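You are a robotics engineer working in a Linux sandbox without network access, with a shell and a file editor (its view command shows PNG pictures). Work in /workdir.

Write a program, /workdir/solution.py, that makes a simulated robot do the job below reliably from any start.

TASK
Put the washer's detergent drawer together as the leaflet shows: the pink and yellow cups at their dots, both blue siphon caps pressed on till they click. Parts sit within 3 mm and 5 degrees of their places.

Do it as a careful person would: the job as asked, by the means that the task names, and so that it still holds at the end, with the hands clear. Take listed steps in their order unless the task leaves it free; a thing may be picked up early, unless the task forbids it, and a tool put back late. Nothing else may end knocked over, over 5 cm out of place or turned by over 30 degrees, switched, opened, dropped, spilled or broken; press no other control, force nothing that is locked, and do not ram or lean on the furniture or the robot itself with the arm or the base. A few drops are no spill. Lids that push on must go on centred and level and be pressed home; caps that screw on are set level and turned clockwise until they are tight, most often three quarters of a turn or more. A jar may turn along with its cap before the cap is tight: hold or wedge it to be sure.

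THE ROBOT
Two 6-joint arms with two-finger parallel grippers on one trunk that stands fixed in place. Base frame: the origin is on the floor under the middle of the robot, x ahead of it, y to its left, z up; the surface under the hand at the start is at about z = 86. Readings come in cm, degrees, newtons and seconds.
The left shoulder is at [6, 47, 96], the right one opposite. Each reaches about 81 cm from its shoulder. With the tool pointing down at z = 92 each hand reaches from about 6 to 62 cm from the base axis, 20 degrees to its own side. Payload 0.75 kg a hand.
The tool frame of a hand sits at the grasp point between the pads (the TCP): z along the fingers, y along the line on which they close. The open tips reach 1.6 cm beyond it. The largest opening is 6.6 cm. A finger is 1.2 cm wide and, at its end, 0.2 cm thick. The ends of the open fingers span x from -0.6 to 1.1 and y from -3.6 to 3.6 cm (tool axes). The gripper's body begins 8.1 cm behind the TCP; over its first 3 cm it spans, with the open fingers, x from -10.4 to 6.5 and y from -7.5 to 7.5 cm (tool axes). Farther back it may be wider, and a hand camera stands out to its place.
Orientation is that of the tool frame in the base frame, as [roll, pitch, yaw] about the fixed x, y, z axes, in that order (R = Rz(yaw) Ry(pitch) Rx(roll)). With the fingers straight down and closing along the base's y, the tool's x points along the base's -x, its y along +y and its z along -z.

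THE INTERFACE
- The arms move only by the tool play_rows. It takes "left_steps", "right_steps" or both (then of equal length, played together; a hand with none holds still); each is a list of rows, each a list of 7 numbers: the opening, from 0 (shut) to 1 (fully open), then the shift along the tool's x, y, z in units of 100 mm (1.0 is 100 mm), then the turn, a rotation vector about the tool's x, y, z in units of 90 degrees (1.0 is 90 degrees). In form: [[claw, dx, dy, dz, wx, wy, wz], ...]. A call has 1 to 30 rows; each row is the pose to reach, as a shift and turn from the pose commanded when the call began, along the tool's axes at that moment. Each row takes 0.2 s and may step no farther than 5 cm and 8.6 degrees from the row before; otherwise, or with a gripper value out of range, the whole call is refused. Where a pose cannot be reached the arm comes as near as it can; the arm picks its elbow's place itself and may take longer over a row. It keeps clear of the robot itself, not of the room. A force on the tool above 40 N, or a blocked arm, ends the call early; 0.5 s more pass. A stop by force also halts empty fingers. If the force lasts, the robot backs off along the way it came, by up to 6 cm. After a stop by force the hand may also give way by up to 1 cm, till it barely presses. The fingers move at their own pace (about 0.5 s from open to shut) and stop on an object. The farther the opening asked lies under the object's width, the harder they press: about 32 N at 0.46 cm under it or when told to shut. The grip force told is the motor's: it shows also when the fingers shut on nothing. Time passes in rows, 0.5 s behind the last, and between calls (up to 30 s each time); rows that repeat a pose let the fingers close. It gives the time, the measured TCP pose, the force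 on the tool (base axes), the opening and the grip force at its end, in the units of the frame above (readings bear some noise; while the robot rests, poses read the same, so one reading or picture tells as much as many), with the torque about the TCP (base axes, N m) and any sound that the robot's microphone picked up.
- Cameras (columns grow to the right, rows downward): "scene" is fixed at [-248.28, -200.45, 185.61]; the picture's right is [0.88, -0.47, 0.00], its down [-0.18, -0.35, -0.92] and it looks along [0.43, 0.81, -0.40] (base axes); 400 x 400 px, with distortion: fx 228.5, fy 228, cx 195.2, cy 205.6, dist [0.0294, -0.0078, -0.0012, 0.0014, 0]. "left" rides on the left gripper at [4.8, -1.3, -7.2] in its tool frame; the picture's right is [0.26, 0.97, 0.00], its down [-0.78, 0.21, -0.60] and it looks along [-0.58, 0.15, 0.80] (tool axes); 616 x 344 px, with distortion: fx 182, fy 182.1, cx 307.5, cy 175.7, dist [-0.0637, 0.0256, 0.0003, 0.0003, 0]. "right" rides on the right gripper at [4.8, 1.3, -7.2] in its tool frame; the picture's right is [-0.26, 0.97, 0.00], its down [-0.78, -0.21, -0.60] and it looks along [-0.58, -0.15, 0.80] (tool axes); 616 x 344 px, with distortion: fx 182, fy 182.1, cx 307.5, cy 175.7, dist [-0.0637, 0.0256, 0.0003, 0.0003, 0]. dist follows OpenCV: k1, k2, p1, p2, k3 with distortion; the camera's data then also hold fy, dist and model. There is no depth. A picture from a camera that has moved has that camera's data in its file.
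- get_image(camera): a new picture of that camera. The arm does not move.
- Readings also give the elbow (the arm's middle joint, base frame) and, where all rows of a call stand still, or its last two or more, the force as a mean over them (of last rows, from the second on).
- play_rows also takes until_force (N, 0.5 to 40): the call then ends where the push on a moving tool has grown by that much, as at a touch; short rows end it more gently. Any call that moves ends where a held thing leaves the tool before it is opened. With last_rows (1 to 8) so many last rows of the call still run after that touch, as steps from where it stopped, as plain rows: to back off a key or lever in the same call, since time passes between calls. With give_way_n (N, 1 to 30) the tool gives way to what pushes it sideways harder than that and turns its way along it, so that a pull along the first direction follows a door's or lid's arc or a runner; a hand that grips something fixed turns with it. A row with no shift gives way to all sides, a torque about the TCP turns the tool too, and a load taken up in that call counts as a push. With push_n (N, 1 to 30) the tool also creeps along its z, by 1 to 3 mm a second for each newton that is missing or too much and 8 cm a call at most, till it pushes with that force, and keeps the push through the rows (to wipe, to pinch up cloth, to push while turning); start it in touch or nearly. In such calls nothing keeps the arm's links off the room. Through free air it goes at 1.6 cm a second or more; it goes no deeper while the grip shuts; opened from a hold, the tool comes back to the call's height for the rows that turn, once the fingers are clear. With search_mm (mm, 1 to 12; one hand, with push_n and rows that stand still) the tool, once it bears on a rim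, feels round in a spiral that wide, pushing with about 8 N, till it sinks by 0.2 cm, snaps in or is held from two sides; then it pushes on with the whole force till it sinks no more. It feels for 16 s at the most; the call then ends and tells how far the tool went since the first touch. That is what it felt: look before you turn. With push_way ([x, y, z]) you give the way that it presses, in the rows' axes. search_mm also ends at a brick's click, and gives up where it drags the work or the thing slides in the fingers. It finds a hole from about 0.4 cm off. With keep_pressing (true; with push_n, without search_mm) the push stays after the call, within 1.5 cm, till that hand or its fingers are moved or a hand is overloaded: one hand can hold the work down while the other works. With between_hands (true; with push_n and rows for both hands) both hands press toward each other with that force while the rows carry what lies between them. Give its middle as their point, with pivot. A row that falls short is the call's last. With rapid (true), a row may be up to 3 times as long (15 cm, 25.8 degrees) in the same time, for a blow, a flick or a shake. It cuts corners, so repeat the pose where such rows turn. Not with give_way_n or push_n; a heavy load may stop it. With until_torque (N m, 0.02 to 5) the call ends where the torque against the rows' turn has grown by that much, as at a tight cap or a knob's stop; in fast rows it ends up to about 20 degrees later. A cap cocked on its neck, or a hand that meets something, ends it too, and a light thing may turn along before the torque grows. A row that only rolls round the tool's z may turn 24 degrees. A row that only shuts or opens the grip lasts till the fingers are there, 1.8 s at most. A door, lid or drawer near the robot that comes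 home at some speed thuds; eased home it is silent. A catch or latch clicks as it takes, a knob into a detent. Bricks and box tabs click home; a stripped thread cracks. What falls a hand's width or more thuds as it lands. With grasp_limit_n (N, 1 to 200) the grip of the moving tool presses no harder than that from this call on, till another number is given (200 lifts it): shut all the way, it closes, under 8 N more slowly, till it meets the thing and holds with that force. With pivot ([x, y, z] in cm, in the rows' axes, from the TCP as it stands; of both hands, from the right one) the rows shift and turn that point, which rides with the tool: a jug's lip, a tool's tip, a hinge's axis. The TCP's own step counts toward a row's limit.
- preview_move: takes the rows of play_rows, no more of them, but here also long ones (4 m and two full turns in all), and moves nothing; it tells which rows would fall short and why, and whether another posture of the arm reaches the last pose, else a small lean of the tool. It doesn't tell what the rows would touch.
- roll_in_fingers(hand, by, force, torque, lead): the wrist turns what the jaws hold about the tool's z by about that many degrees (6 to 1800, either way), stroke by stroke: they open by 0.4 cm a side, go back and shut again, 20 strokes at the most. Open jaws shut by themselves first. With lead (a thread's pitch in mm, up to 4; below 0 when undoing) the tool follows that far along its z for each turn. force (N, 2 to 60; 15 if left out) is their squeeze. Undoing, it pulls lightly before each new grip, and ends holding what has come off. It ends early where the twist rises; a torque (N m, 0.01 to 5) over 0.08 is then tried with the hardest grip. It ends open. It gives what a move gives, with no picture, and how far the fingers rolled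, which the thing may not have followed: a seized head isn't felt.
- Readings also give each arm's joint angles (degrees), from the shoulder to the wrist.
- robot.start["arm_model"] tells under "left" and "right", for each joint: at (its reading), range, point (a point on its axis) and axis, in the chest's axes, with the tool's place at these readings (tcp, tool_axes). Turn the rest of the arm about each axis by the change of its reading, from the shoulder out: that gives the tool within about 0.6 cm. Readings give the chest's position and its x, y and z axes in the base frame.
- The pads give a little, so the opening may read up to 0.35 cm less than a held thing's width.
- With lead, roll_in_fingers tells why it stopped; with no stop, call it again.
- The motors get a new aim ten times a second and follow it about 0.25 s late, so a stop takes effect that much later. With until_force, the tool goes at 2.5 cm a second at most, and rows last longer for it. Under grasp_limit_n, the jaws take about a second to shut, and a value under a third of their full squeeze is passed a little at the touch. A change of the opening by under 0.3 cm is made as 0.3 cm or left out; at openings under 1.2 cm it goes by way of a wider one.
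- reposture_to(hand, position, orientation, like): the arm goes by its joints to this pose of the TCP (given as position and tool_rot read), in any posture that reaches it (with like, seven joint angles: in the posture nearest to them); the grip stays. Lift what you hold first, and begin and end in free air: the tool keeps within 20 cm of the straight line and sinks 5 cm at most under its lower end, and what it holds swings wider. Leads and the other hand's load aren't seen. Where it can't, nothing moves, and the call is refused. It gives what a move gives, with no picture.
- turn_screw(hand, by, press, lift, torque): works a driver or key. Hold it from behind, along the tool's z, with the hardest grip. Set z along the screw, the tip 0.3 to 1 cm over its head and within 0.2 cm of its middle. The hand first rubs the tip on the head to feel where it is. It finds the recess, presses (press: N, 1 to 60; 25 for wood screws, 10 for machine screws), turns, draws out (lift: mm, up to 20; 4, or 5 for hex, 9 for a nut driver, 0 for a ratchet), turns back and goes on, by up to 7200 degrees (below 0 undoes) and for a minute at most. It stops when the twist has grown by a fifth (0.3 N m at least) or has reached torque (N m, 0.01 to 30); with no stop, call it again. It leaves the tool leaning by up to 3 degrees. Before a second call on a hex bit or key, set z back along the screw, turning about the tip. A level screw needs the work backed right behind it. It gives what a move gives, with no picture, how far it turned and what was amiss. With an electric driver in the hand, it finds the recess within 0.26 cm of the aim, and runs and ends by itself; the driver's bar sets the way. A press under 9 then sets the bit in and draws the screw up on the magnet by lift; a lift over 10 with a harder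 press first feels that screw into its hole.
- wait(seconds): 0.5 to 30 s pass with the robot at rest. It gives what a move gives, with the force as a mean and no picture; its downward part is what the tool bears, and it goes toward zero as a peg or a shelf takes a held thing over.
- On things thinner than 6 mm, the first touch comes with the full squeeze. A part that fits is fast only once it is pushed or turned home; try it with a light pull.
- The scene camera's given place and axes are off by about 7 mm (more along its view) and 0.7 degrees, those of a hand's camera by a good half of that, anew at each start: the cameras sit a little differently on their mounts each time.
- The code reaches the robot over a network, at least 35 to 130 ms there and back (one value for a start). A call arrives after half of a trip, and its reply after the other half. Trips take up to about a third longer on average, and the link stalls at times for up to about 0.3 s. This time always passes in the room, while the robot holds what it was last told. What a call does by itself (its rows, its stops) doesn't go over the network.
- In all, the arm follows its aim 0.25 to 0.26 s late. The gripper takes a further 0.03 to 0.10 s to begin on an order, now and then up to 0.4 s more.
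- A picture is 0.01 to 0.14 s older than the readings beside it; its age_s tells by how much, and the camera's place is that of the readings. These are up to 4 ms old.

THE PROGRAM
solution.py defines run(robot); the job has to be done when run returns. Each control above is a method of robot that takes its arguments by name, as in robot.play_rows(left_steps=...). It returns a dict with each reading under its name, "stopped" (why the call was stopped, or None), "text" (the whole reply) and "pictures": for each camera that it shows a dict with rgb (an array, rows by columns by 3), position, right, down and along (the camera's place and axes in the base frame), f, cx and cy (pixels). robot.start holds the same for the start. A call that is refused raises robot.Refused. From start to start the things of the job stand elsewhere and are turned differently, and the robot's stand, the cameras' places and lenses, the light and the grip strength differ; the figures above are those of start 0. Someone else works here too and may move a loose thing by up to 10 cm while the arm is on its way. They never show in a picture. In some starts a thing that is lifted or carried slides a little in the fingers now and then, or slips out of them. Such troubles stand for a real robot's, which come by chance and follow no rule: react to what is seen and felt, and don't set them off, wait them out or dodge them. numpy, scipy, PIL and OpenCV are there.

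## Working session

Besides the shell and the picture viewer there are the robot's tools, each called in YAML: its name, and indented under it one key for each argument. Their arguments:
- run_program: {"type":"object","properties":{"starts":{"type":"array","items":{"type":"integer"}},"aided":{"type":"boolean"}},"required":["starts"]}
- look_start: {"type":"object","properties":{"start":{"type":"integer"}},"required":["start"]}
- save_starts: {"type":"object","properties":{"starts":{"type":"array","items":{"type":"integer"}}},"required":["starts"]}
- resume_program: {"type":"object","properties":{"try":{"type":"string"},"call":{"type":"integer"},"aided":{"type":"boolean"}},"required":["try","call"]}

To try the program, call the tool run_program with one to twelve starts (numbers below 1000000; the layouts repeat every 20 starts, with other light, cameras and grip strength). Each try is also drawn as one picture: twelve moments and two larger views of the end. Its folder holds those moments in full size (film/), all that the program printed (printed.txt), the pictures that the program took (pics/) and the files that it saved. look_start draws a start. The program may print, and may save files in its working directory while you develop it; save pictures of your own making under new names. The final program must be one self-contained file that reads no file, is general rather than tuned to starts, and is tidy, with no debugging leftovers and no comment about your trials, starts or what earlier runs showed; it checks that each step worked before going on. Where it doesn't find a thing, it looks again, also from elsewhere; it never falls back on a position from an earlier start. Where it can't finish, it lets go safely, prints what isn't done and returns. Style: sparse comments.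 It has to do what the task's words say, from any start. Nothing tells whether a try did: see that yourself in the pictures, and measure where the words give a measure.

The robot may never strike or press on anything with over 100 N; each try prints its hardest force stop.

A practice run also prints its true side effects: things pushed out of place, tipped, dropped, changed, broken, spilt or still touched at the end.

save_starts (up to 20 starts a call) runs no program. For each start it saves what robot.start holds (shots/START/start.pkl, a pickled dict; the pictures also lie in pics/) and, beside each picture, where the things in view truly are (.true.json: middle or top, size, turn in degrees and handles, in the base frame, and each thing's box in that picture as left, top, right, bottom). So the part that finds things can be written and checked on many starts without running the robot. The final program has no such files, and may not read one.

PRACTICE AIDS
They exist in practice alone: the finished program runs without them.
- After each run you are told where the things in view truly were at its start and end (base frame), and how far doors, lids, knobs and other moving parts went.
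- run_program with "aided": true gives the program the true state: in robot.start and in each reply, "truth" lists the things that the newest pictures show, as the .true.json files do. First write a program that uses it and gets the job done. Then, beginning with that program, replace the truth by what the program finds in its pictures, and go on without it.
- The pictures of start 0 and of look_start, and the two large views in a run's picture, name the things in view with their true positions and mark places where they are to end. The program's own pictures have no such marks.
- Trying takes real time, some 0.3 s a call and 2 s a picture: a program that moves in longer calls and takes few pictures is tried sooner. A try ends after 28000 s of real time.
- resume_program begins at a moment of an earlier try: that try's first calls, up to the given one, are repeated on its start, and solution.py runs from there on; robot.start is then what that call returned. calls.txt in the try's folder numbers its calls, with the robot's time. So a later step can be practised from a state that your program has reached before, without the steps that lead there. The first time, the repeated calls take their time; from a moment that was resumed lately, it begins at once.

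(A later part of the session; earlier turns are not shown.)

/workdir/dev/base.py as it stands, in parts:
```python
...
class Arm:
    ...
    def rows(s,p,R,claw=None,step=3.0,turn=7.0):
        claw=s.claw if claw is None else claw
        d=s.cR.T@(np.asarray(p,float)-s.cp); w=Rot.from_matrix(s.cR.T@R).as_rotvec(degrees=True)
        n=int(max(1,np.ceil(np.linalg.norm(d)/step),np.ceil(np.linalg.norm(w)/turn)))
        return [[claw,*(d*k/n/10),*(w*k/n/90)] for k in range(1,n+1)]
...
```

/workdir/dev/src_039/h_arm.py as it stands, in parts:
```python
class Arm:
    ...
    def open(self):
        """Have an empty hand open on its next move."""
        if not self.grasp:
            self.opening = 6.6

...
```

View /workdir/dev/v.png

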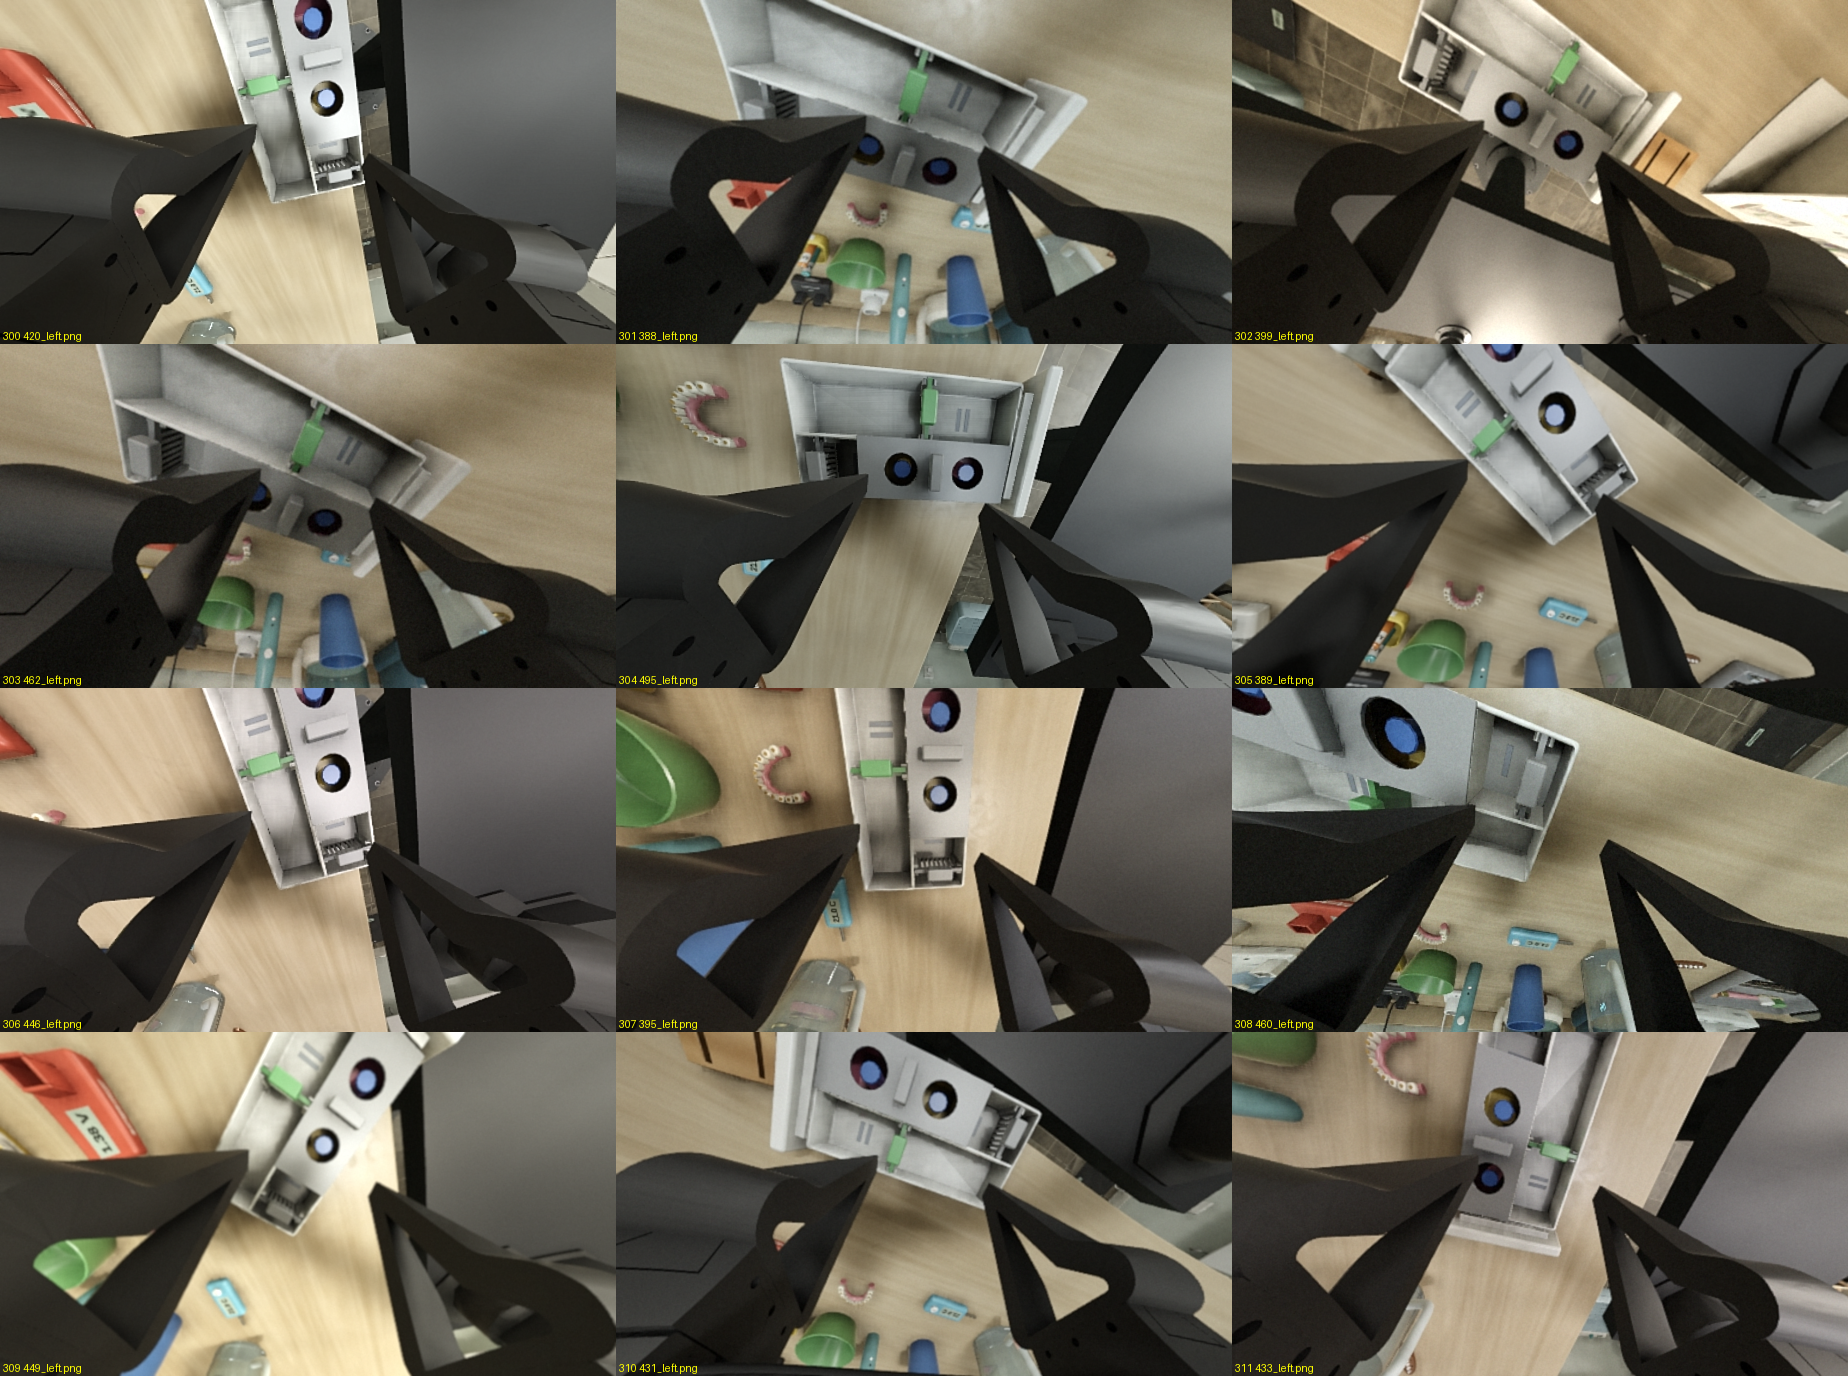

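```bash
cd /workdir; python - <<'E'
import glob,os
from PIL import Image, ImageDraw
W,H=462,258; im=Image.new('RGB',(W*4,H*6))
for j,(s,c) in enumerate(((300,33),(303,267),(311,60))):
    r=f'runs/039_start{s}'; g=[int(l.split()[0]) for l in open(r+'/calls.txt') if 'get_image' in l]
    F=[f for f in sorted(glob.glob(r+'/pics/*.png')) if not os.path.basename(f).startswith('000')]
    k=sum(x<c for x in g); print(s,len(g),len(F),k)
    for i in range(8):
        t=Image.open(F[k-3+i]).convert('RGB').resize((W,H),Image.LANCZOS); ImageDraw.Draw(t).text((3,H-14),f'{s} call {g[k-3+i]} '+os.path.basename(F[k-3+i]),fill=(255,255,0)); im.paste(t,(W*(i%4),H*(2*j+i//4)))
im.save('dev/v.png')
E
```

```text
300 164 164 11
303 186 186 115
311 168 168 25
```

View /workdir/dev/v.png

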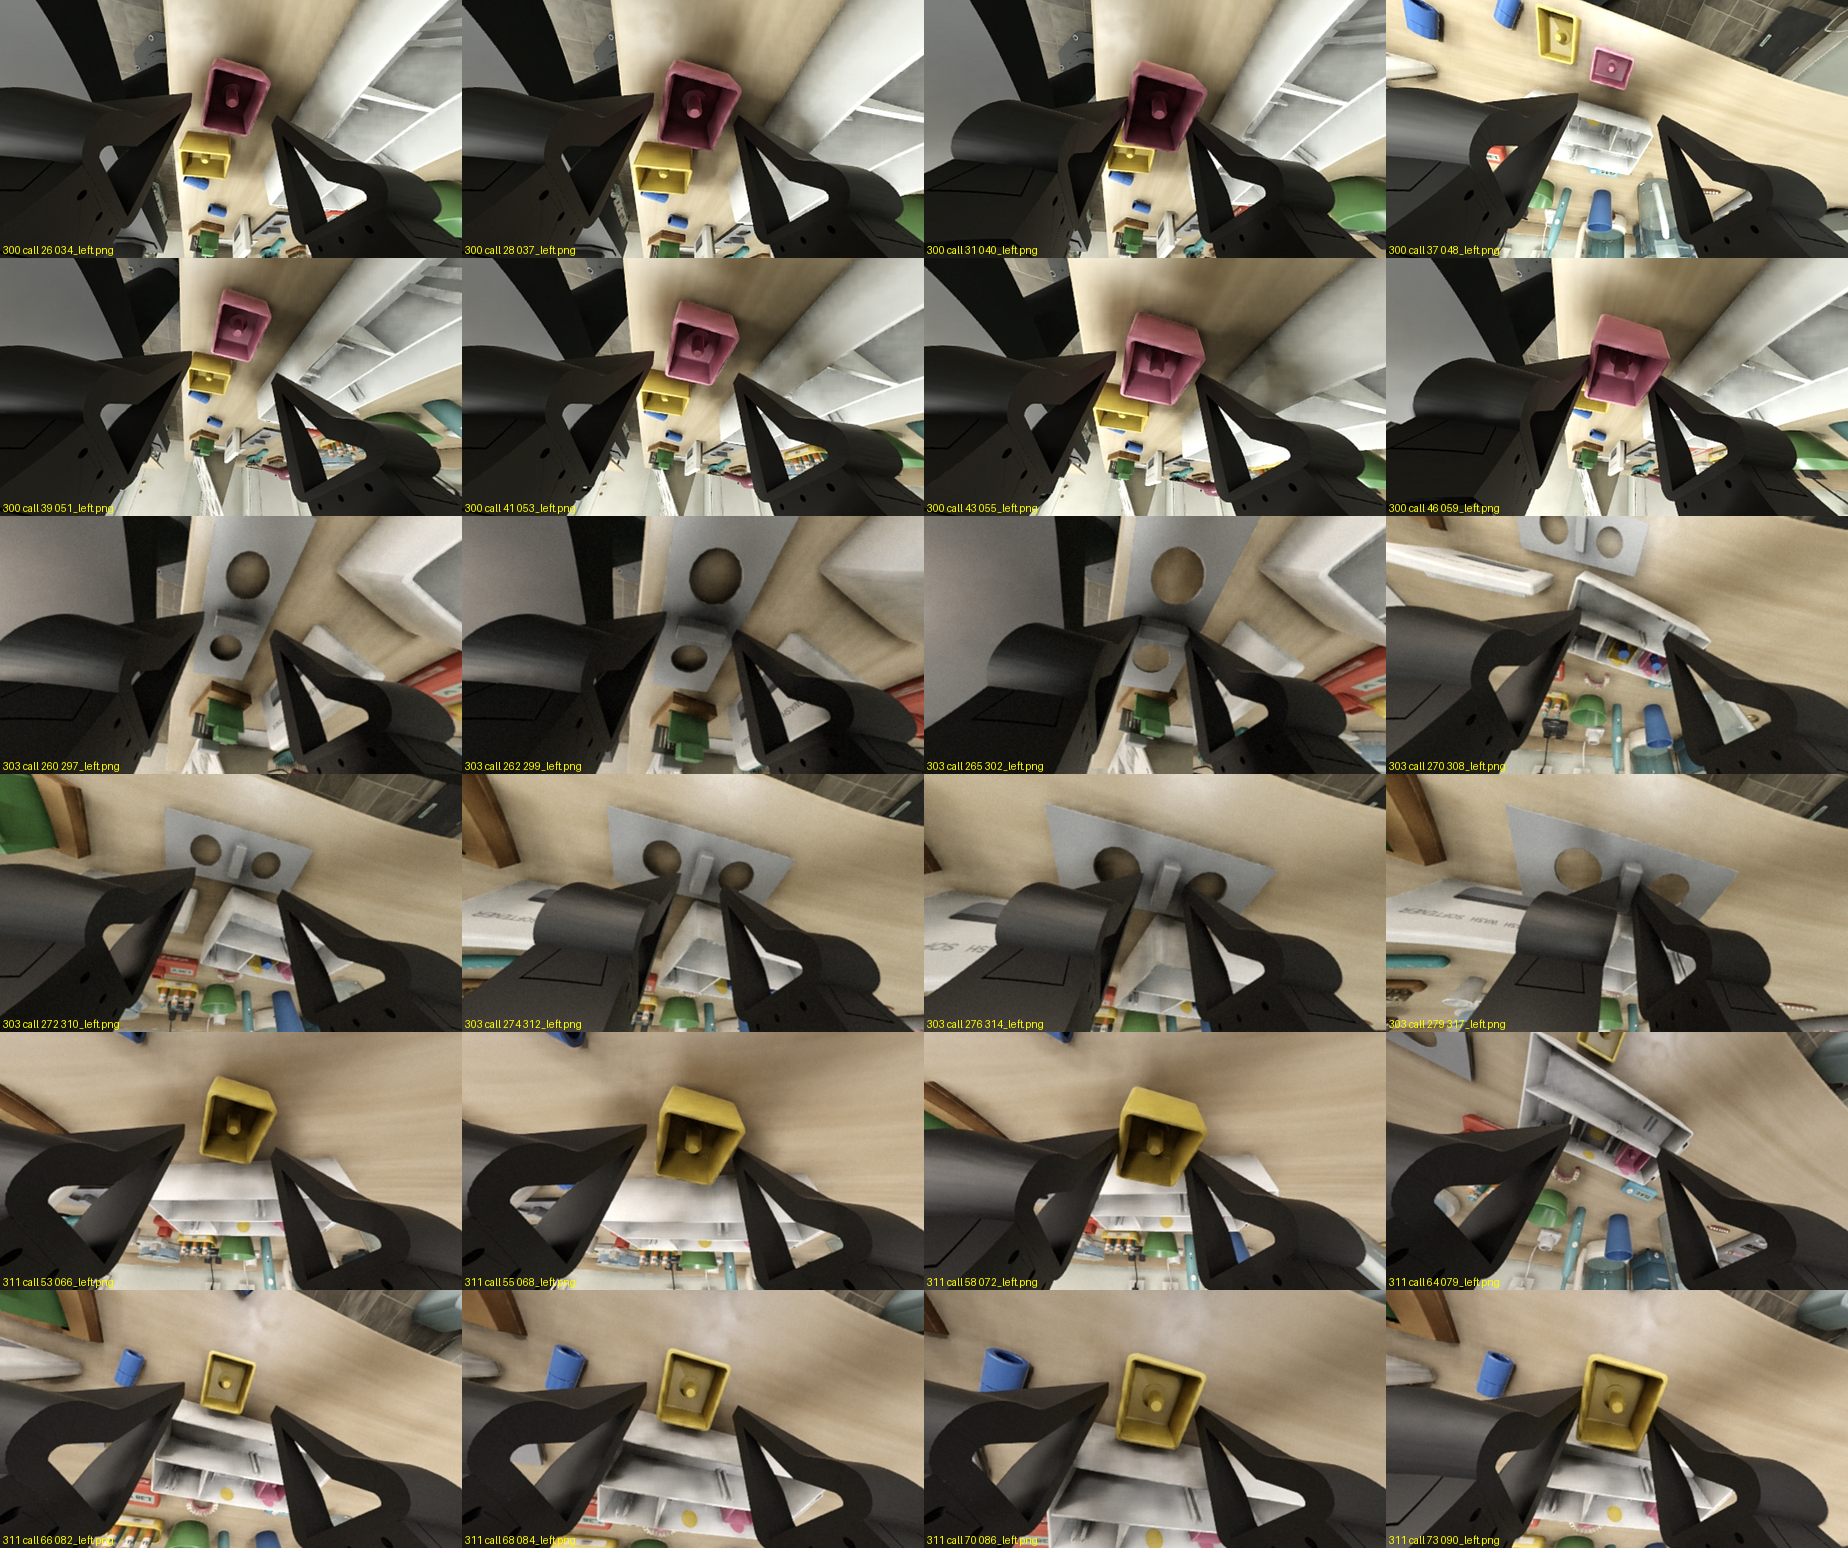

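run_program:
  starts: [312,313,314,315,316,317,318,319]

```text
start 312: the program ran to its end; ended at 708 s after 387 calls; force stops 0; side effects: none; picture: runs/040_start312/film.png
truly, at the start (base frame, cm): detergent drawer shell middle [47.5, 12.0, 88.6], turned -91.0 degrees; softener cup middle [35.4, 29.4, 87.7], turned -120.0 degrees; bleach cup middle [35.0, 14.1, 87.7], turned -72.0 degrees; liquid gate middle [36.2, -11.7, 89.4], turned -89.0 degrees; strainer plate middle [36.3, -16.3, 89.4], turned -89.0 degrees; cup cover middle [50.7, -12.5, 87.2], turned -90.0 degrees; front panel middle [44.0, -11.9, 89.5], turned -6.0 degrees; siphon cap middle [34.6, 6.8, 86.9], turned 127.0 degrees; siphon cap middle [36.8, -3.0, 86.9], turned 6.0 degrees; drying block middle [36.3, -14.0, 86.8], turned -89.0 degrees; bath thermometer middle [60.0, 30.6, 86.8], turned -90.0 degrees; denture middle [63.8, 12.2, 86.7], turned -75.0 degrees; detergent drawer leaflet middle [43.4, -43.7, 99.3], turned -90.0 degrees; battery tester middle [62.0, -1.0, 87.9], turned -90.0 degrees; top middle right bench drawer middle [49.0, 8.4, 71.1], slid to 0.0 (shut 0.0, open 36.8); brush head middle [73.8, 20.0, 107.5], turned to -0.0 degrees (shut 0.0, open 360.0)
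truly, at the end (base frame, cm): detergent drawer shell middle [41.6, 9.6, 88.6], turned 15.0 degrees; softener cup middle [34.8, 10.8, 88.1], turned 15.0 degrees; bleach cup middle [41.6, 12.5, 88.1], turned 15.0 degrees; liquid gate middle [40.8, 6.3, 89.4], turned 15.0 degrees; strainer plate middle [49.8, 14.8, 89.3], turned 15.0 degrees; cup cover middle [38.3, 11.7, 91.7], turned 15.0 degrees; front panel middle [30.2, 6.5, 89.5], turned 15.0 degrees; siphon cap middle [34.8, 10.8, 89.0], turned 48.0 degrees; siphon cap middle [41.6, 12.5, 89.0], turned -25.0 degrees; detergent drawer leaflet middle [43.4, -43.7, 99.3], turned -90.0 degrees; drying block middle [36.2, -14.1, 86.8], turned -89.0 degrees
truly, parts that move: top middle right bench drawer slides from 0 (shut) to 368 (open) mm: 0 at the start, 0 to 0 on the way, 0 at the end; brush head turns from 0 (shut) to 360 (open) degrees: -0 at the start, -0 to -0 on the way, -0 at the end; top middle left bench drawer slides from 0 (shut) to 368 (open) mm: 0 at the start, 0 to 0 on the way, 0 at the end; thermometer button slides from 0 (shut) to 4 (open) mm: -0 at the start, -0 to -0 on the way, -0 at the end; toothbrush button slides from 0 (shut) to 4 (open) mm: -0 at the start, -0 to -0 on the way, -0 at the end; top right bench drawer slides from 0 (shut) to 368 (open) mm: 0 at the start, 0 to 0 on the way, 0 at the end
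All parts are fitted.

start 313: the program ran to its end; ended at 684 s after 371 calls; force stops 0; side effects: none; picture: runs/040_start313/film.png
truly, at the start (base frame, cm): detergent drawer shell middle [43.8, 8.4, 88.6], turned -94.0 degrees; softener cup middle [39.6, 24.5, 87.7], turned 80.0 degrees; bleach cup middle [31.3, 11.8, 87.7], turned -99.0 degrees; liquid gate middle [29.5, -19.0, 89.4], turned -95.0 degrees; strainer plate middle [29.1, -23.6, 89.4], turned -95.0 degrees; cup cover middle [45.6, -15.5, 87.2], turned -81.0 degrees; front panel middle [36.5, -17.1, 89.5], turned 6.0 degrees; siphon cap middle [32.3, 5.4, 86.9], turned -11.0 degrees; siphon cap middle [30.2, -10.2, 86.9], turned -59.0 degrees; drying block middle [29.3, -21.3, 86.8], turned -95.0 degrees; battery tester middle [57.0, -6.0, 87.9], turned -90.0 degrees; bath thermometer middle [55.0, 25.6, 86.8], turned -90.0 degrees; denture middle [58.8, 7.2, 86.7], turned -75.0 degrees; detergent drawer leaflet middle [38.5, -48.8, 99.3], turned -90.0 degrees; top middle right bench drawer middle [44.0, 3.4, 71.1], slid to 0.0 (shut 0.0, open 36.8); brush head middle [68.8, 15.0, 107.5], turned to -0.0 degrees (shut 0.0, open 360.0)
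truly, at the end (base frame, cm): detergent drawer shell middle [34.7, 2.6, 88.6], turned -12.0 degrees; softener cup middle [29.4, 6.8, 88.1], turned 168.0 degrees; bleach cup middle [36.2, 5.3, 88.1], turned -12.0 degrees; liquid gate middle [32.6, 0.0, 89.4], turned -12.0 degrees; strainer plate middle [44.4, 3.5, 89.3], turned -12.0 degrees; cup cover middle [32.8, 6.0, 91.7], turned -12.0 degrees; front panel middle [23.2, 5.2, 89.5], turned -12.0 degrees; siphon cap middle [36.2, 5.3, 89.0], turned -83.0 degrees; siphon cap middle [29.4, 6.8, 89.0], turned 114.0 degrees; detergent drawer leaflet middle [38.5, -48.8, 99.3], turned -90.0 degrees; drying block middle [29.3, -21.3, 86.8], turned -95.0 degrees; water jug middle [58.6, 40.2, 94.0], turned -150.0 degrees; wet hairbrush middle [56.0, -35.1, 87.6], turned -84.0 degrees
truly, parts that move: top middle right bench drawer slides from 0 (shut) to 368 (open) mm: 0 at the start, 0 to 0 on the way, 0 at the end; brush head turns from 0 (shut) to 360 (open) degrees: -0 at the start, -0 to -0 on the way, -0 at the end; thermometer button slides from 0 (shut) to 4 (open) mm: -0 at the start, -0 to -0 on the way, -0 at the end; toothbrush button slides from 0 (shut) to 4 (open) mm: -0 at the start, -0 to -0 on the way, -0 at the end; top right bench drawer slides from 0 (shut) to 368 (open) mm: 0 at the start, 0 to 0 on the way, 0 at the end
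All parts are fitted.

start 314: the program ran to its end; ended at 667 s after 360 calls; force stops 0; side effects: none; picture: runs/040_start314/film.png
truly, at the start (base frame, cm): detergent drawer shell middle [49.2, 5.9, 88.6], turned -91.0 degrees; softener cup middle [36.1, 19.3, 87.7], turned -11.0 degrees; bleach cup middle [32.6, 10.2, 87.7], turned 135.0 degrees; liquid gate middle [34.9, -16.0, 89.4], turned -89.0 degrees; strainer plate middle [35.0, -20.6, 89.4], turned -89.0 degrees; cup cover middle [50.7, -17.8, 87.2], turned -92.0 degrees; front panel middle [43.2, -18.1, 89.5], turned 6.0 degrees; siphon cap middle [35.2, 1.2, 86.9], turned -155.0 degrees; siphon cap middle [35.9, -8.6, 86.9], turned 49.0 degrees; drying block middle [34.9, -18.3, 86.8], turned -89.0 degrees; detergent drawer leaflet middle [43.8, -48.4, 99.3], turned -90.0 degrees; battery tester middle [62.0, -6.0, 87.9], turned -90.0 degrees; bath thermometer middle [60.0, 25.6, 86.8], turned -90.0 degrees; denture middle [63.8, 7.2, 86.7], turned -75.0 degrees; wet hairbrush middle [61.0, -35.1, 87.6], turned -84.0 degrees; top middle right bench drawer middle [49.0, 3.4, 71.1], slid to 0.0 (shut 0.0, open 36.8)
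truly, at the end (base frame, cm): detergent drawer shell middle [39.5, 2.3, 88.6], turned 158.0 degrees; softener cup middle [44.2, -2.7, 88.1], turned -22.0 degrees; bleach cup middle [37.7, -0.1, 88.1], turned -22.0 degrees; liquid gate middle [42.1, 4.5, 89.4], turned -22.0 degrees; strainer plate middle [29.9, 3.1, 89.4], turned -22.0 degrees; cup cover middle [40.9, -1.3, 91.7], turned -22.0 degrees; front panel middle [50.5, -2.2, 89.5], turned 158.0 degrees; siphon cap middle [44.2, -2.7, 89.0], turned 96.0 degrees; siphon cap middle [37.7, -0.1, 89.0], turned 126.0 degrees; detergent drawer leaflet middle [43.8, -48.4, 99.3], turned -90.0 degrees; drying block middle [35.0, -19.1, 86.8], turned -89.0 degrees
truly, parts that move: top middle right bench drawer slides from 0 (shut) to 368 (open) mm: 0 at the start, 0 to 0 on the way, 0 at the end; brush head turns from 0 (shut) to 360 (open) degrees: -0 at the start, -0 to -0 on the way, -0 at the end; thermometer button slides from 0 (shut) to 4 (open) mm: -0 at the start, -0 to -0 on the way, -0 at the end; toothbrush button slides from 0 (shut) to 4 (open) mm: -0 at the start, -0 to -0 on the way, -0 at the end; top right bench drawer slides from 0 (shut) to 368 (open) mm: 0 at the start, 0 to 0 on the way, 0 at the end
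All parts are fitted.

start 315: the program ran to its end; ended at 551 s after 342 calls; force stops 0; side effects: none; picture: runs/040_start315/film.png
truly, at the start (base frame, cm): detergent drawer shell middle [41.7, 14.0, 88.6], turned -86.0 degrees; softener cup middle [34.8, 31.1, 87.7], turned -52.0 degrees; bleach cup middle [29.8, 20.1, 87.7], turned -152.0 degrees; liquid gate middle [33.1, -11.1, 89.4], turned -102.0 degrees; strainer plate middle [32.2, -15.6, 89.4], turned -102.0 degrees; cup cover middle [52.0, -12.1, 87.2], turned -176.0 degrees; front panel middle [39.7, -9.3, 89.5], turned 178.0 degrees; siphon cap middle [29.0, 14.0, 87.8], turned -85.0 degrees; siphon cap middle [27.5, -0.1, 86.9], turned 113.0 degrees; drying block middle [32.7, -13.3, 86.8], turned -102.0 degrees; bath thermometer middle [55.0, 30.6, 86.8], turned -90.0 degrees; denture middle [58.8, 12.2, 86.7], turned -75.0 degrees; brush head middle [68.8, 20.0, 107.5], turned to -0.0 degrees (shut 0.0, open 360.0); water jug middle [58.6, 45.2, 94.0], turned -150.0 degrees; detergent drawer leaflet middle [36.0, -41.3, 99.3], turned -89.0 degrees; battery tester middle [57.0, -1.0, 87.9], turned -90.0 degrees
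truly, at the end (base frame, cm): detergent drawer shell middle [34.4, 10.4, 88.6], turned 46.0 degrees; softener cup middle [28.1, 8.1, 88.1], turned 45.0 degrees; bleach cup middle [32.9, 13.0, 88.1], turned 46.0 degrees; liquid gate middle [35.5, 7.2, 89.4], turned -134.0 degrees; strainer plate middle [38.8, 19.1, 89.3], turned 46.0 degrees; cup cover middle [30.5, 10.5, 91.7], turned 46.0 degrees; front panel middle [26.1, 2.1, 89.5], turned 46.0 degrees; siphon cap middle [32.9, 13.0, 89.0], turned -156.0 degrees; siphon cap middle [28.1, 8.1, 89.0], turned -41.0 degrees; detergent drawer leaflet middle [36.0, -41.3, 99.3], turned -89.0 degrees; drying block middle [32.6, -13.4, 86.8], turned -102.0 degrees; water jug middle [58.6, 45.2, 94.0], turned -150.0 degrees; thermometer button middle [55.0, 26.2, 87.9], slid to -0.0 (shut 0.0, open 0.4); bath thermometer middle [55.0, 30.6, 86.8], turned -90.0 degrees; wet hairbrush middle [56.0, -30.1, 87.6], turned -84.0 degrees
truly, parts that move: brush head turns from 0 (shut) to 360 (open) degrees: -0 at the start, -0 to -0 on the way, -0 at the end; top middle right bench drawer slides from 0 (shut) to 368 (open) mm: 0 at the start, 0 to 0 on the way, 0 at the end; thermometer button slides from 0 (shut) to 4 (open) mm: -0 at the start, -0 to -0 on the way, -0 at the end; toothbrush button slides from 0 (shut) to 4 (open) mm: -0 at the start, -0 to -0 on the way, -0 at the end; top right bench drawer slides from 0 (shut) to 368 (open) mm: 0 at the start, 0 to 0 on the way, 0 at the end
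All parts are fitted.

start 316: the program ran to its end; ended at 598 s after 342 calls; force stops 0; side effects: none; picture: runs/040_start316/film.png
truly, at the start (base frame, cm): detergent drawer shell middle [42.8, 16.8, 88.6], turned -94.0 degrees; softener cup middle [30.7, 29.0, 87.7], turned -120.0 degrees; bleach cup middle [30.5, 13.6, 87.7], turned -90.0 degrees; liquid gate middle [32.0, -12.8, 89.4], turned -90.0 degrees; strainer plate middle [32.1, -17.4, 89.4], turned -90.0 degrees; cup cover middle [45.9, -11.4, 87.2], turned -92.0 degrees; front panel middle [39.1, -11.8, 89.5], turned 5.0 degrees; siphon cap middle [27.2, 3.0, 87.8], turned -98.0 degrees; siphon cap middle [32.8, -4.3, 86.9], turned -139.0 degrees; drying block middle [32.0, -15.1, 86.8], turned -90.0 degrees; bath thermometer middle [55.0, 30.6, 86.8], turned -90.0 degrees; denture middle [58.8, 12.2, 86.7], turned -75.0 degrees; detergent drawer leaflet middle [38.4, -43.7, 99.3], turned -90.0 degrees; brush head middle [68.8, 20.0, 107.5], turned to -0.0 degrees (shut 0.0, open 360.0); battery tester middle [57.0, -1.0, 87.9], turned -90.0 degrees; top middle right bench drawer middle [44.0, 8.4, 71.1], slid to 0.0 (shut 0.0, open 36.8)
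truly, at the end (base frame, cm): detergent drawer shell middle [29.0, 11.8, 88.6], turned 94.0 degrees; softener cup middle [26.6, 5.4, 88.1], turned 94.0 degrees; bleach cup middle [26.1, 12.4, 88.1], turned 94.0 degrees; liquid gate middle [32.1, 10.5, 89.4], turned -86.0 degrees; strainer plate middle [25.4, 20.8, 89.3], turned -86.0 degrees; cup cover middle [26.3, 8.9, 91.7], turned -86.0 degrees; front panel middle [29.9, 0.0, 89.5], turned 94.0 degrees; siphon cap middle [26.6, 5.4, 89.0], turned 120.0 degrees; siphon cap middle [26.1, 12.4, 89.0], turned 85.0 degrees; detergent drawer leaflet middle [38.4, -43.7, 99.3], turned -90.0 degrees; drying block middle [32.0, -15.2, 86.8], turned -90.0 degrees; water jug middle [58.6, 45.2, 94.0], turned -150.0 degrees; thermometer button middle [55.0, 26.2, 87.9], slid to -0.0 (shut 0.0, open 0.4); bath thermometer middle [55.0, 30.6, 86.8], turned -90.0 degrees; wet hairbrush middle [56.0, -30.1, 87.6], turned -84.0 degrees
truly, parts that move: brush head turns from 0 (shut) to 360 (open) degrees: -0 at the start, -0 to -0 on the way, -0 at the end; top middle right bench drawer slides from 0 (shut) to 368 (open) mm: 0 at the start, 0 to 0 on the way, 0 at the end; thermometer button slides from 0 (shut) to 4 (open) mm: -0 at the start, -0 to -0 on the way, -0 at the end; toothbrush button slides from 0 (shut) to 4 (open) mm: -0 at the start, -0 to -0 on the way, -0 at the end; top middle left bench drawer slides from 0 (shut) to 368 (open) mm: 0 at the start, 0 to 0 on the way, 0 at the end; top right bench drawer slides from 0 (shut) to 368 (open) mm: 0 at the start, 0 to 0 on the way, 0 at the end
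All parts are fitted.

start 317: the program ran to its end; ended at 568 s after 337 calls; force stops 0; side effects: none; picture: runs/040_start317/film.png
truly, at the start (base frame, cm): detergent drawer shell middle [44.8, 10.9, 88.6], turned -92.0 degrees; softener cup middle [37.8, 29.6, 87.7], turned 121.0 degrees; bleach cup middle [31.7, 14.1, 87.7], turned -71.0 degrees; liquid gate middle [29.9, -12.9, 89.4], turned -88.0 degrees; strainer plate middle [30.1, -17.5, 89.4], turned -88.0 degrees; cup cover middle [45.7, -12.5, 87.2], turned -90.0 degrees; front panel middle [38.5, -13.2, 89.5], turned 0.0 degrees; siphon cap middle [25.7, 5.1, 86.9], turned -179.0 degrees; siphon cap middle [31.1, -3.8, 86.9], turned 127.0 degrees; drying block middle [30.0, -15.2, 86.8], turned -88.0 degrees; bath thermometer middle [55.0, 30.6, 86.8], turned -90.0 degrees; denture middle [58.8, 12.2, 86.7], turned -75.0 degrees; battery tester middle [57.0, -1.0, 87.9], turned -90.0 degrees; brush head middle [68.8, 20.0, 107.5], turned to -0.0 degrees (shut 0.0, open 360.0); detergent drawer leaflet middle [37.9, -43.4, 99.3], turned -86.0 degrees; top middle right bench drawer middle [44.0, 8.4, 71.1], slid to 0.0 (shut 0.0, open 36.8)
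truly, at the end (base frame, cm): detergent drawer shell middle [35.8, 7.8, 88.6], turned 25.0 degrees; softener cup middle [29.0, 7.8, 88.1], turned -155.0 degrees; bleach cup middle [35.3, 10.7, 88.1], turned 25.0 degrees; liquid gate middle [35.7, 4.4, 89.4], turned 25.0 degrees; strainer plate middle [43.0, 14.2, 89.3], turned 25.0 degrees; cup cover middle [32.2, 9.3, 91.7], turned -155.0 degrees; front panel middle [25.1, 2.8, 89.5], turned 25.0 degrees; siphon cap middle [35.3, 10.7, 89.0], turned -19.0 degrees; siphon cap middle [29.0, 7.8, 89.0], turned -14.0 degrees; detergent drawer leaflet middle [37.9, -43.4, 99.3], turned -86.0 degrees; drying block middle [30.0, -15.3, 86.8], turned -88.0 degrees; water jug middle [58.6, 45.2, 94.0], turned -150.0 degrees; thermometer button middle [55.0, 26.2, 87.9], slid to -0.0 (shut 0.0, open 0.4); bath thermometer middle [55.0, 30.6, 86.8], turned -90.0 degrees
truly, parts that move: brush head turns from 0 (shut) to 360 (open) degrees: -0 at the start, -0 to -0 on the way, -0 at the end; top middle right bench drawer slides from 0 (shut) to 368 (open) mm: 0 at the start, 0 to 0 on the way, 0 at the end; thermometer button slides from 0 (shut) to 4 (open) mm: -0 at the start, -0 to -0 on the way, -0 at the end; top middle left bench drawer slides from 0 (shut) to 368 (open) mm: 0 at the start, 0 to 0 on the way, 0 at the end; toothbrush button slides from 0 (shut) to 4 (open) mm: -0 at the start, -0 to -0 on the way, -0 at the end; top right bench drawer slides from 0 (shut) to 368 (open) mm: 0 at the start, 0 to 0 on the way, 0 at the end
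All parts are fitted.

start 318: the program ran to its end; ended at 548 s after 343 calls; force stops 0; side effects: none; picture: runs/040_start318/film.png
truly, at the start (base frame, cm): detergent drawer shell middle [48.8, 16.1, 88.6], turned -83.0 degrees; softener cup middle [37.7, 35.8, 87.7], turned -16.0 degrees; bleach cup middle [36.2, 19.6, 87.7], turned 89.0 degrees; liquid gate middle [35.4, -2.4, 89.4], turned -79.0 degrees; strainer plate middle [36.3, -6.9, 89.4], turned -79.0 degrees; cup cover middle [50.7, -7.5, 87.2], turned -90.0 degrees; front panel middle [43.4, -6.9, 89.5], turned -7.0 degrees; siphon cap middle [37.4, 9.6, 87.8], turned -73.0 degrees; siphon cap middle [34.4, 5.6, 86.9], turned 173.0 degrees; drying block middle [35.9, -4.7, 86.8], turned -79.0 degrees; detergent drawer leaflet middle [40.3, -38.6, 99.3], turned -92.0 degrees; battery tester middle [62.0, 4.0, 87.9], turned -90.0 degrees; bath thermometer middle [60.0, 35.6, 86.8], turned -90.0 degrees; denture middle [63.8, 17.2, 86.7], turned -75.0 degrees
truly, at the end (base frame, cm): detergent drawer shell middle [48.5, 16.6, 88.6], turned -83.0 degrees; softener cup middle [50.7, 23.1, 88.1], turned 97.0 degrees; bleach cup middle [51.4, 16.1, 88.1], turned 97.0 degrees; liquid gate middle [45.3, 17.8, 89.4], turned -83.0 degrees; strainer plate middle [52.4, 7.7, 89.3], turned -84.0 degrees; cup cover middle [51.0, 19.5, 91.7], turned -83.0 degrees; front panel middle [47.2, 28.3, 89.5], turned -83.0 degrees; siphon cap middle [50.7, 23.1, 89.0], turned 13.0 degrees; siphon cap middle [51.4, 16.1, 89.0], turned -140.0 degrees; detergent drawer leaflet middle [40.3, -38.6, 99.3], turned -92.0 degrees
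truly, parts that move: top middle right bench drawer slides from 0 (shut) to 368 (open) mm: 0 at the start, 0 to 0 on the way, 0 at the end; brush head turns from 0 (shut) to 360 (open) degrees: -0 at the start, -0 to -0 on the way, -0 at the end; top middle left bench drawer slides from 0 (shut) to 368 (open) mm: 0 at the start, 0 to 0 on the way, 0 at the end; thermometer button slides from 0 (shut) to 4 (open) mm: -0 at the start, -0 to -0 on the way, -0 at the end; toothbrush button slides from 0 (shut) to 4 (open) mm: -0 at the start, -0 to -0 on the way, -0 at the end; top right bench drawer slides from 0 (shut) to 368 (open) mm: 0 at the start, 0 to 0 on the way, 0 at the end
All parts are fitted.

start 319: the program ran to its end; ended at 664 s after 438 calls; force stops 0; side effects: none; picture: runs/040_start319/film.png
truly, at the start (base frame, cm): detergent drawer shell middle [54.0, 16.7, 88.6], turned -83.0 degrees; softener cup middle [41.3, 30.2, 87.7], turned -102.0 degrees; bleach cup middle [38.7, 20.8, 87.7], turned -73.0 degrees; liquid gate middle [38.5, -5.1, 89.4], turned -88.0 degrees; strainer plate middle [38.6, -9.7, 89.4], turned -88.0 degrees; cup cover middle [61.5, -6.1, 87.2], turned -178.0 degrees; front panel middle [47.1, -4.1, 89.5], turned -2.0 degrees; siphon cap middle [38.0, 6.4, 86.9], turned 131.0 degrees; siphon cap middle [37.8, 12.0, 86.9], turned -125.0 degrees; drying block middle [38.5, -7.4, 86.8], turned -88.0 degrees; detergent drawer leaflet middle [47.2, -37.1, 99.3], turned -90.0 degrees; bath thermometer middle [65.0, 35.6, 86.8], turned -90.0 degrees; battery tester middle [67.0, 4.0, 87.9], turned -90.0 degrees; denture middle [68.8, 17.2, 86.7], turned -75.0 degrees; top middle right bench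 drawer middle [54.0, 13.4, 71.1], slid to 0.0 (shut 0.0, open 36.8)
truly, at the end (base frame, cm): detergent drawer shell middle [47.2, 14.6, 88.6], turned -36.0 degrees; softener cup middle [43.9, 20.5, 88.1], turned -36.0 degrees; bleach cup middle [49.5, 16.5, 88.1], turned -36.0 degrees; liquid gate middle [44.2, 13.1, 89.4], turned -36.0 degrees; strainer plate middle [56.4, 11.5, 89.3], turned -36.0 degrees; cup cover middle [46.8, 18.4, 91.7], turned -36.0 degrees; front panel middle [37.7, 21.4, 89.5], turned -36.0 degrees; siphon cap middle [43.9, 20.5, 89.0], turned -69.0 degrees; siphon cap middle [49.5, 16.5, 89.0], turned 63.0 degrees; detergent drawer leaflet middle [47.2, -37.1, 99.3], turned -90.0 degrees
truly, parts that move: top middle right bench drawer slides from 0 (shut) to 368 (open) mm: 0 at the start, 0 to 0 on the way, 0 at the end; thermometer button slides from 0 (shut) to 4 (open) mm: -0 at the start, -0 to -0 on the way, -0 at the end; toothbrush button slides from 0 (shut) to 4 (open) mm: -0 at the start, -0 to -0 on the way, -0 at the end; brush head turns from 0 (shut) to 360 (open) degrees: -0 at the start, -0 to -0 on the way, -0 at the end; top right bench drawer slides from 0 (shut) to 368 (open) mm: 0 at the start, 0 to 0 on the way, 0 at the end
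All parts are fitted.
```

```bash
cd /workdir; cmp solution.py dev/clean_039.py && cmp solution.py runs/040_start319/solution.py && echo same; for d in runs/040_*; do echo ${d#runs/} $(grep reposture $d/calls.txt | awk '$1>4{print $1}'); done; python - <<'E'
import numpy as np
D={312:[(41.6,9.6,15),(34.8,10.8,15),(41.6,12.5,15),(40.8,6.3,15),(49.8,14.8,15),(38.3,11.7,15),(30.2,6.5,15)],
313:[(34.7,2.6,-12),(29.4,6.8,168),(36.2,5.3,-12),(32.6,0,-12),(44.4,3.5,-12),(32.8,6.0,-12),(23.2,5.2,-12)],
314:[(39.5,2.3,158),(44.2,-2.7,-22),(37.7,-.1,-22),(42.1,4.5,-22),(29.9,3.1,-22),(40.9,-1.3,-22),(50.5,-2.2,158)],
315:[(34.4,10.4,46),(28.1,8.1,45),(32.9,13.0,46),(35.5,7.2,-134),(38.8,19.1,46),(30.5,10.5,46),(26.1,2.1,46)],
316:[(29.0,11.8,94),(26.6,5.4,94),(26.1,12.4,94),(32.1,10.5,-86),(25.4,20.8,-86),(26.3,8.9,-86),(29.9,0,94)],
317:[(35.8,7.8,25),(29.0,7.8,-155),(35.3,10.7,25),(35.7,4.4,25),(43.0,14.2,25),(32.2,9.3,-155),(25.1,2.8,25)],
318:[(48.5,16.6,-83),(50.7,23.1,97),(51.4,16.1,97),(45.3,17.8,-83),(52.4,7.7,-84),(51.0,19.5,-83),(47.2,28.3,-83)],
319:[(47.2,14.6,-36),(43.9,20.5,-36),(49.5,16.5,-36),(44.2,13.1,-36),(56.4,11.5,-36),(46.8,18.4,-36),(37.7,21.4,-36)]}
N=[(-6.15,2.85),(.85,2.85),(-1.5,-3),(9.15,2.85),(-2.65,2.85),(-11.75,0)]
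for s,(S,*P) in D.items():
    e=[abs((complex(*p[:2])-complex(*S[:2]))*np.exp(-1j*np.radians(S[2]))-complex(*n))*10 for p,n in zip(P,N)]
    print(s,'mm',np.round(e,1),'deg',max(abs((p[2]-S[2]+90)%180-90) for p in P))
import glob,os
from PIL import Image, ImageDraw
W,H=400,223; R=sorted(glob.glob('runs/040_*')); rows=[[(r,-1) for r in R[:4]],[(r,-1) for r in R[4:]]]
for r in R:
    L=[l.split() for l in open(r+'/calls.txt')]; g=[int(l[0]) for l in L if 'get_image' in l]
    for c in [int(l[0]) for l in L if 'reposture_to' in l and int(l[0])>4]:
        k=sum(x<c for x in g); rows.append([(r,k+i) for i in (-2,-1,0,1)])
im=Image.new('RGB',(W*4,H*len(rows)))
for j,row in enumerate(rows):
    for i,(r,k) in enumerate(row):
        f=[f for f in sorted(glob.glob(r+'/pics/*.png')) if not os.path.basename(f).startswith('000')][k]
        t=Image.open(f).convert('RGB').resize((W,H),Image.LANCZOS); ImageDraw.Draw(t).text((3,H-14),r[-3:]+' '+os.path.basename(f),fill=(255,255,0)); im.paste(t,(W*i,H*j))
im.save('dev/v.png')
E
```

```text
same
040_start312
040_start313
040_start314
040_start315
040_start316
040_start317
040_start318
040_start319
312 mm [1.3 1.1 1.3 1.3 0.3 0.8] deg 0
313 mm [1.8 1.2 0.2 1.6 1.2 1.6] deg 0
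314 mm [0.8 0.9 0.9 0.5 0.4 1.4] deg 0
315 mm [1.5 0.4 0.4 1.7 0.3 2.1] deg 1
316 mm [0.7 0.5 0.1 1.4 0.7 1.1] deg 0
317 mm [0.3 0.8 0.5 1.2 0.4 0.6] deg 0
318 mm [1.3 0.3 0.9 1.7 0.8 1.4] deg 1
319 mm [0.2 1.1 0.5 1.3 0.9 1.1] deg 0
```

View /workdir/dev/v.png

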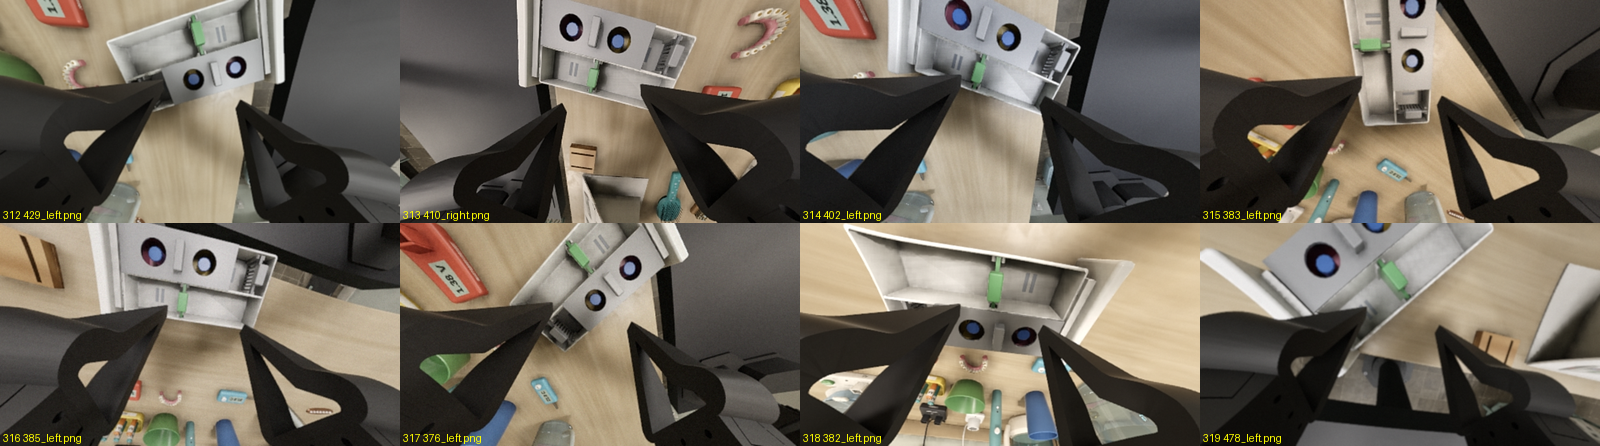

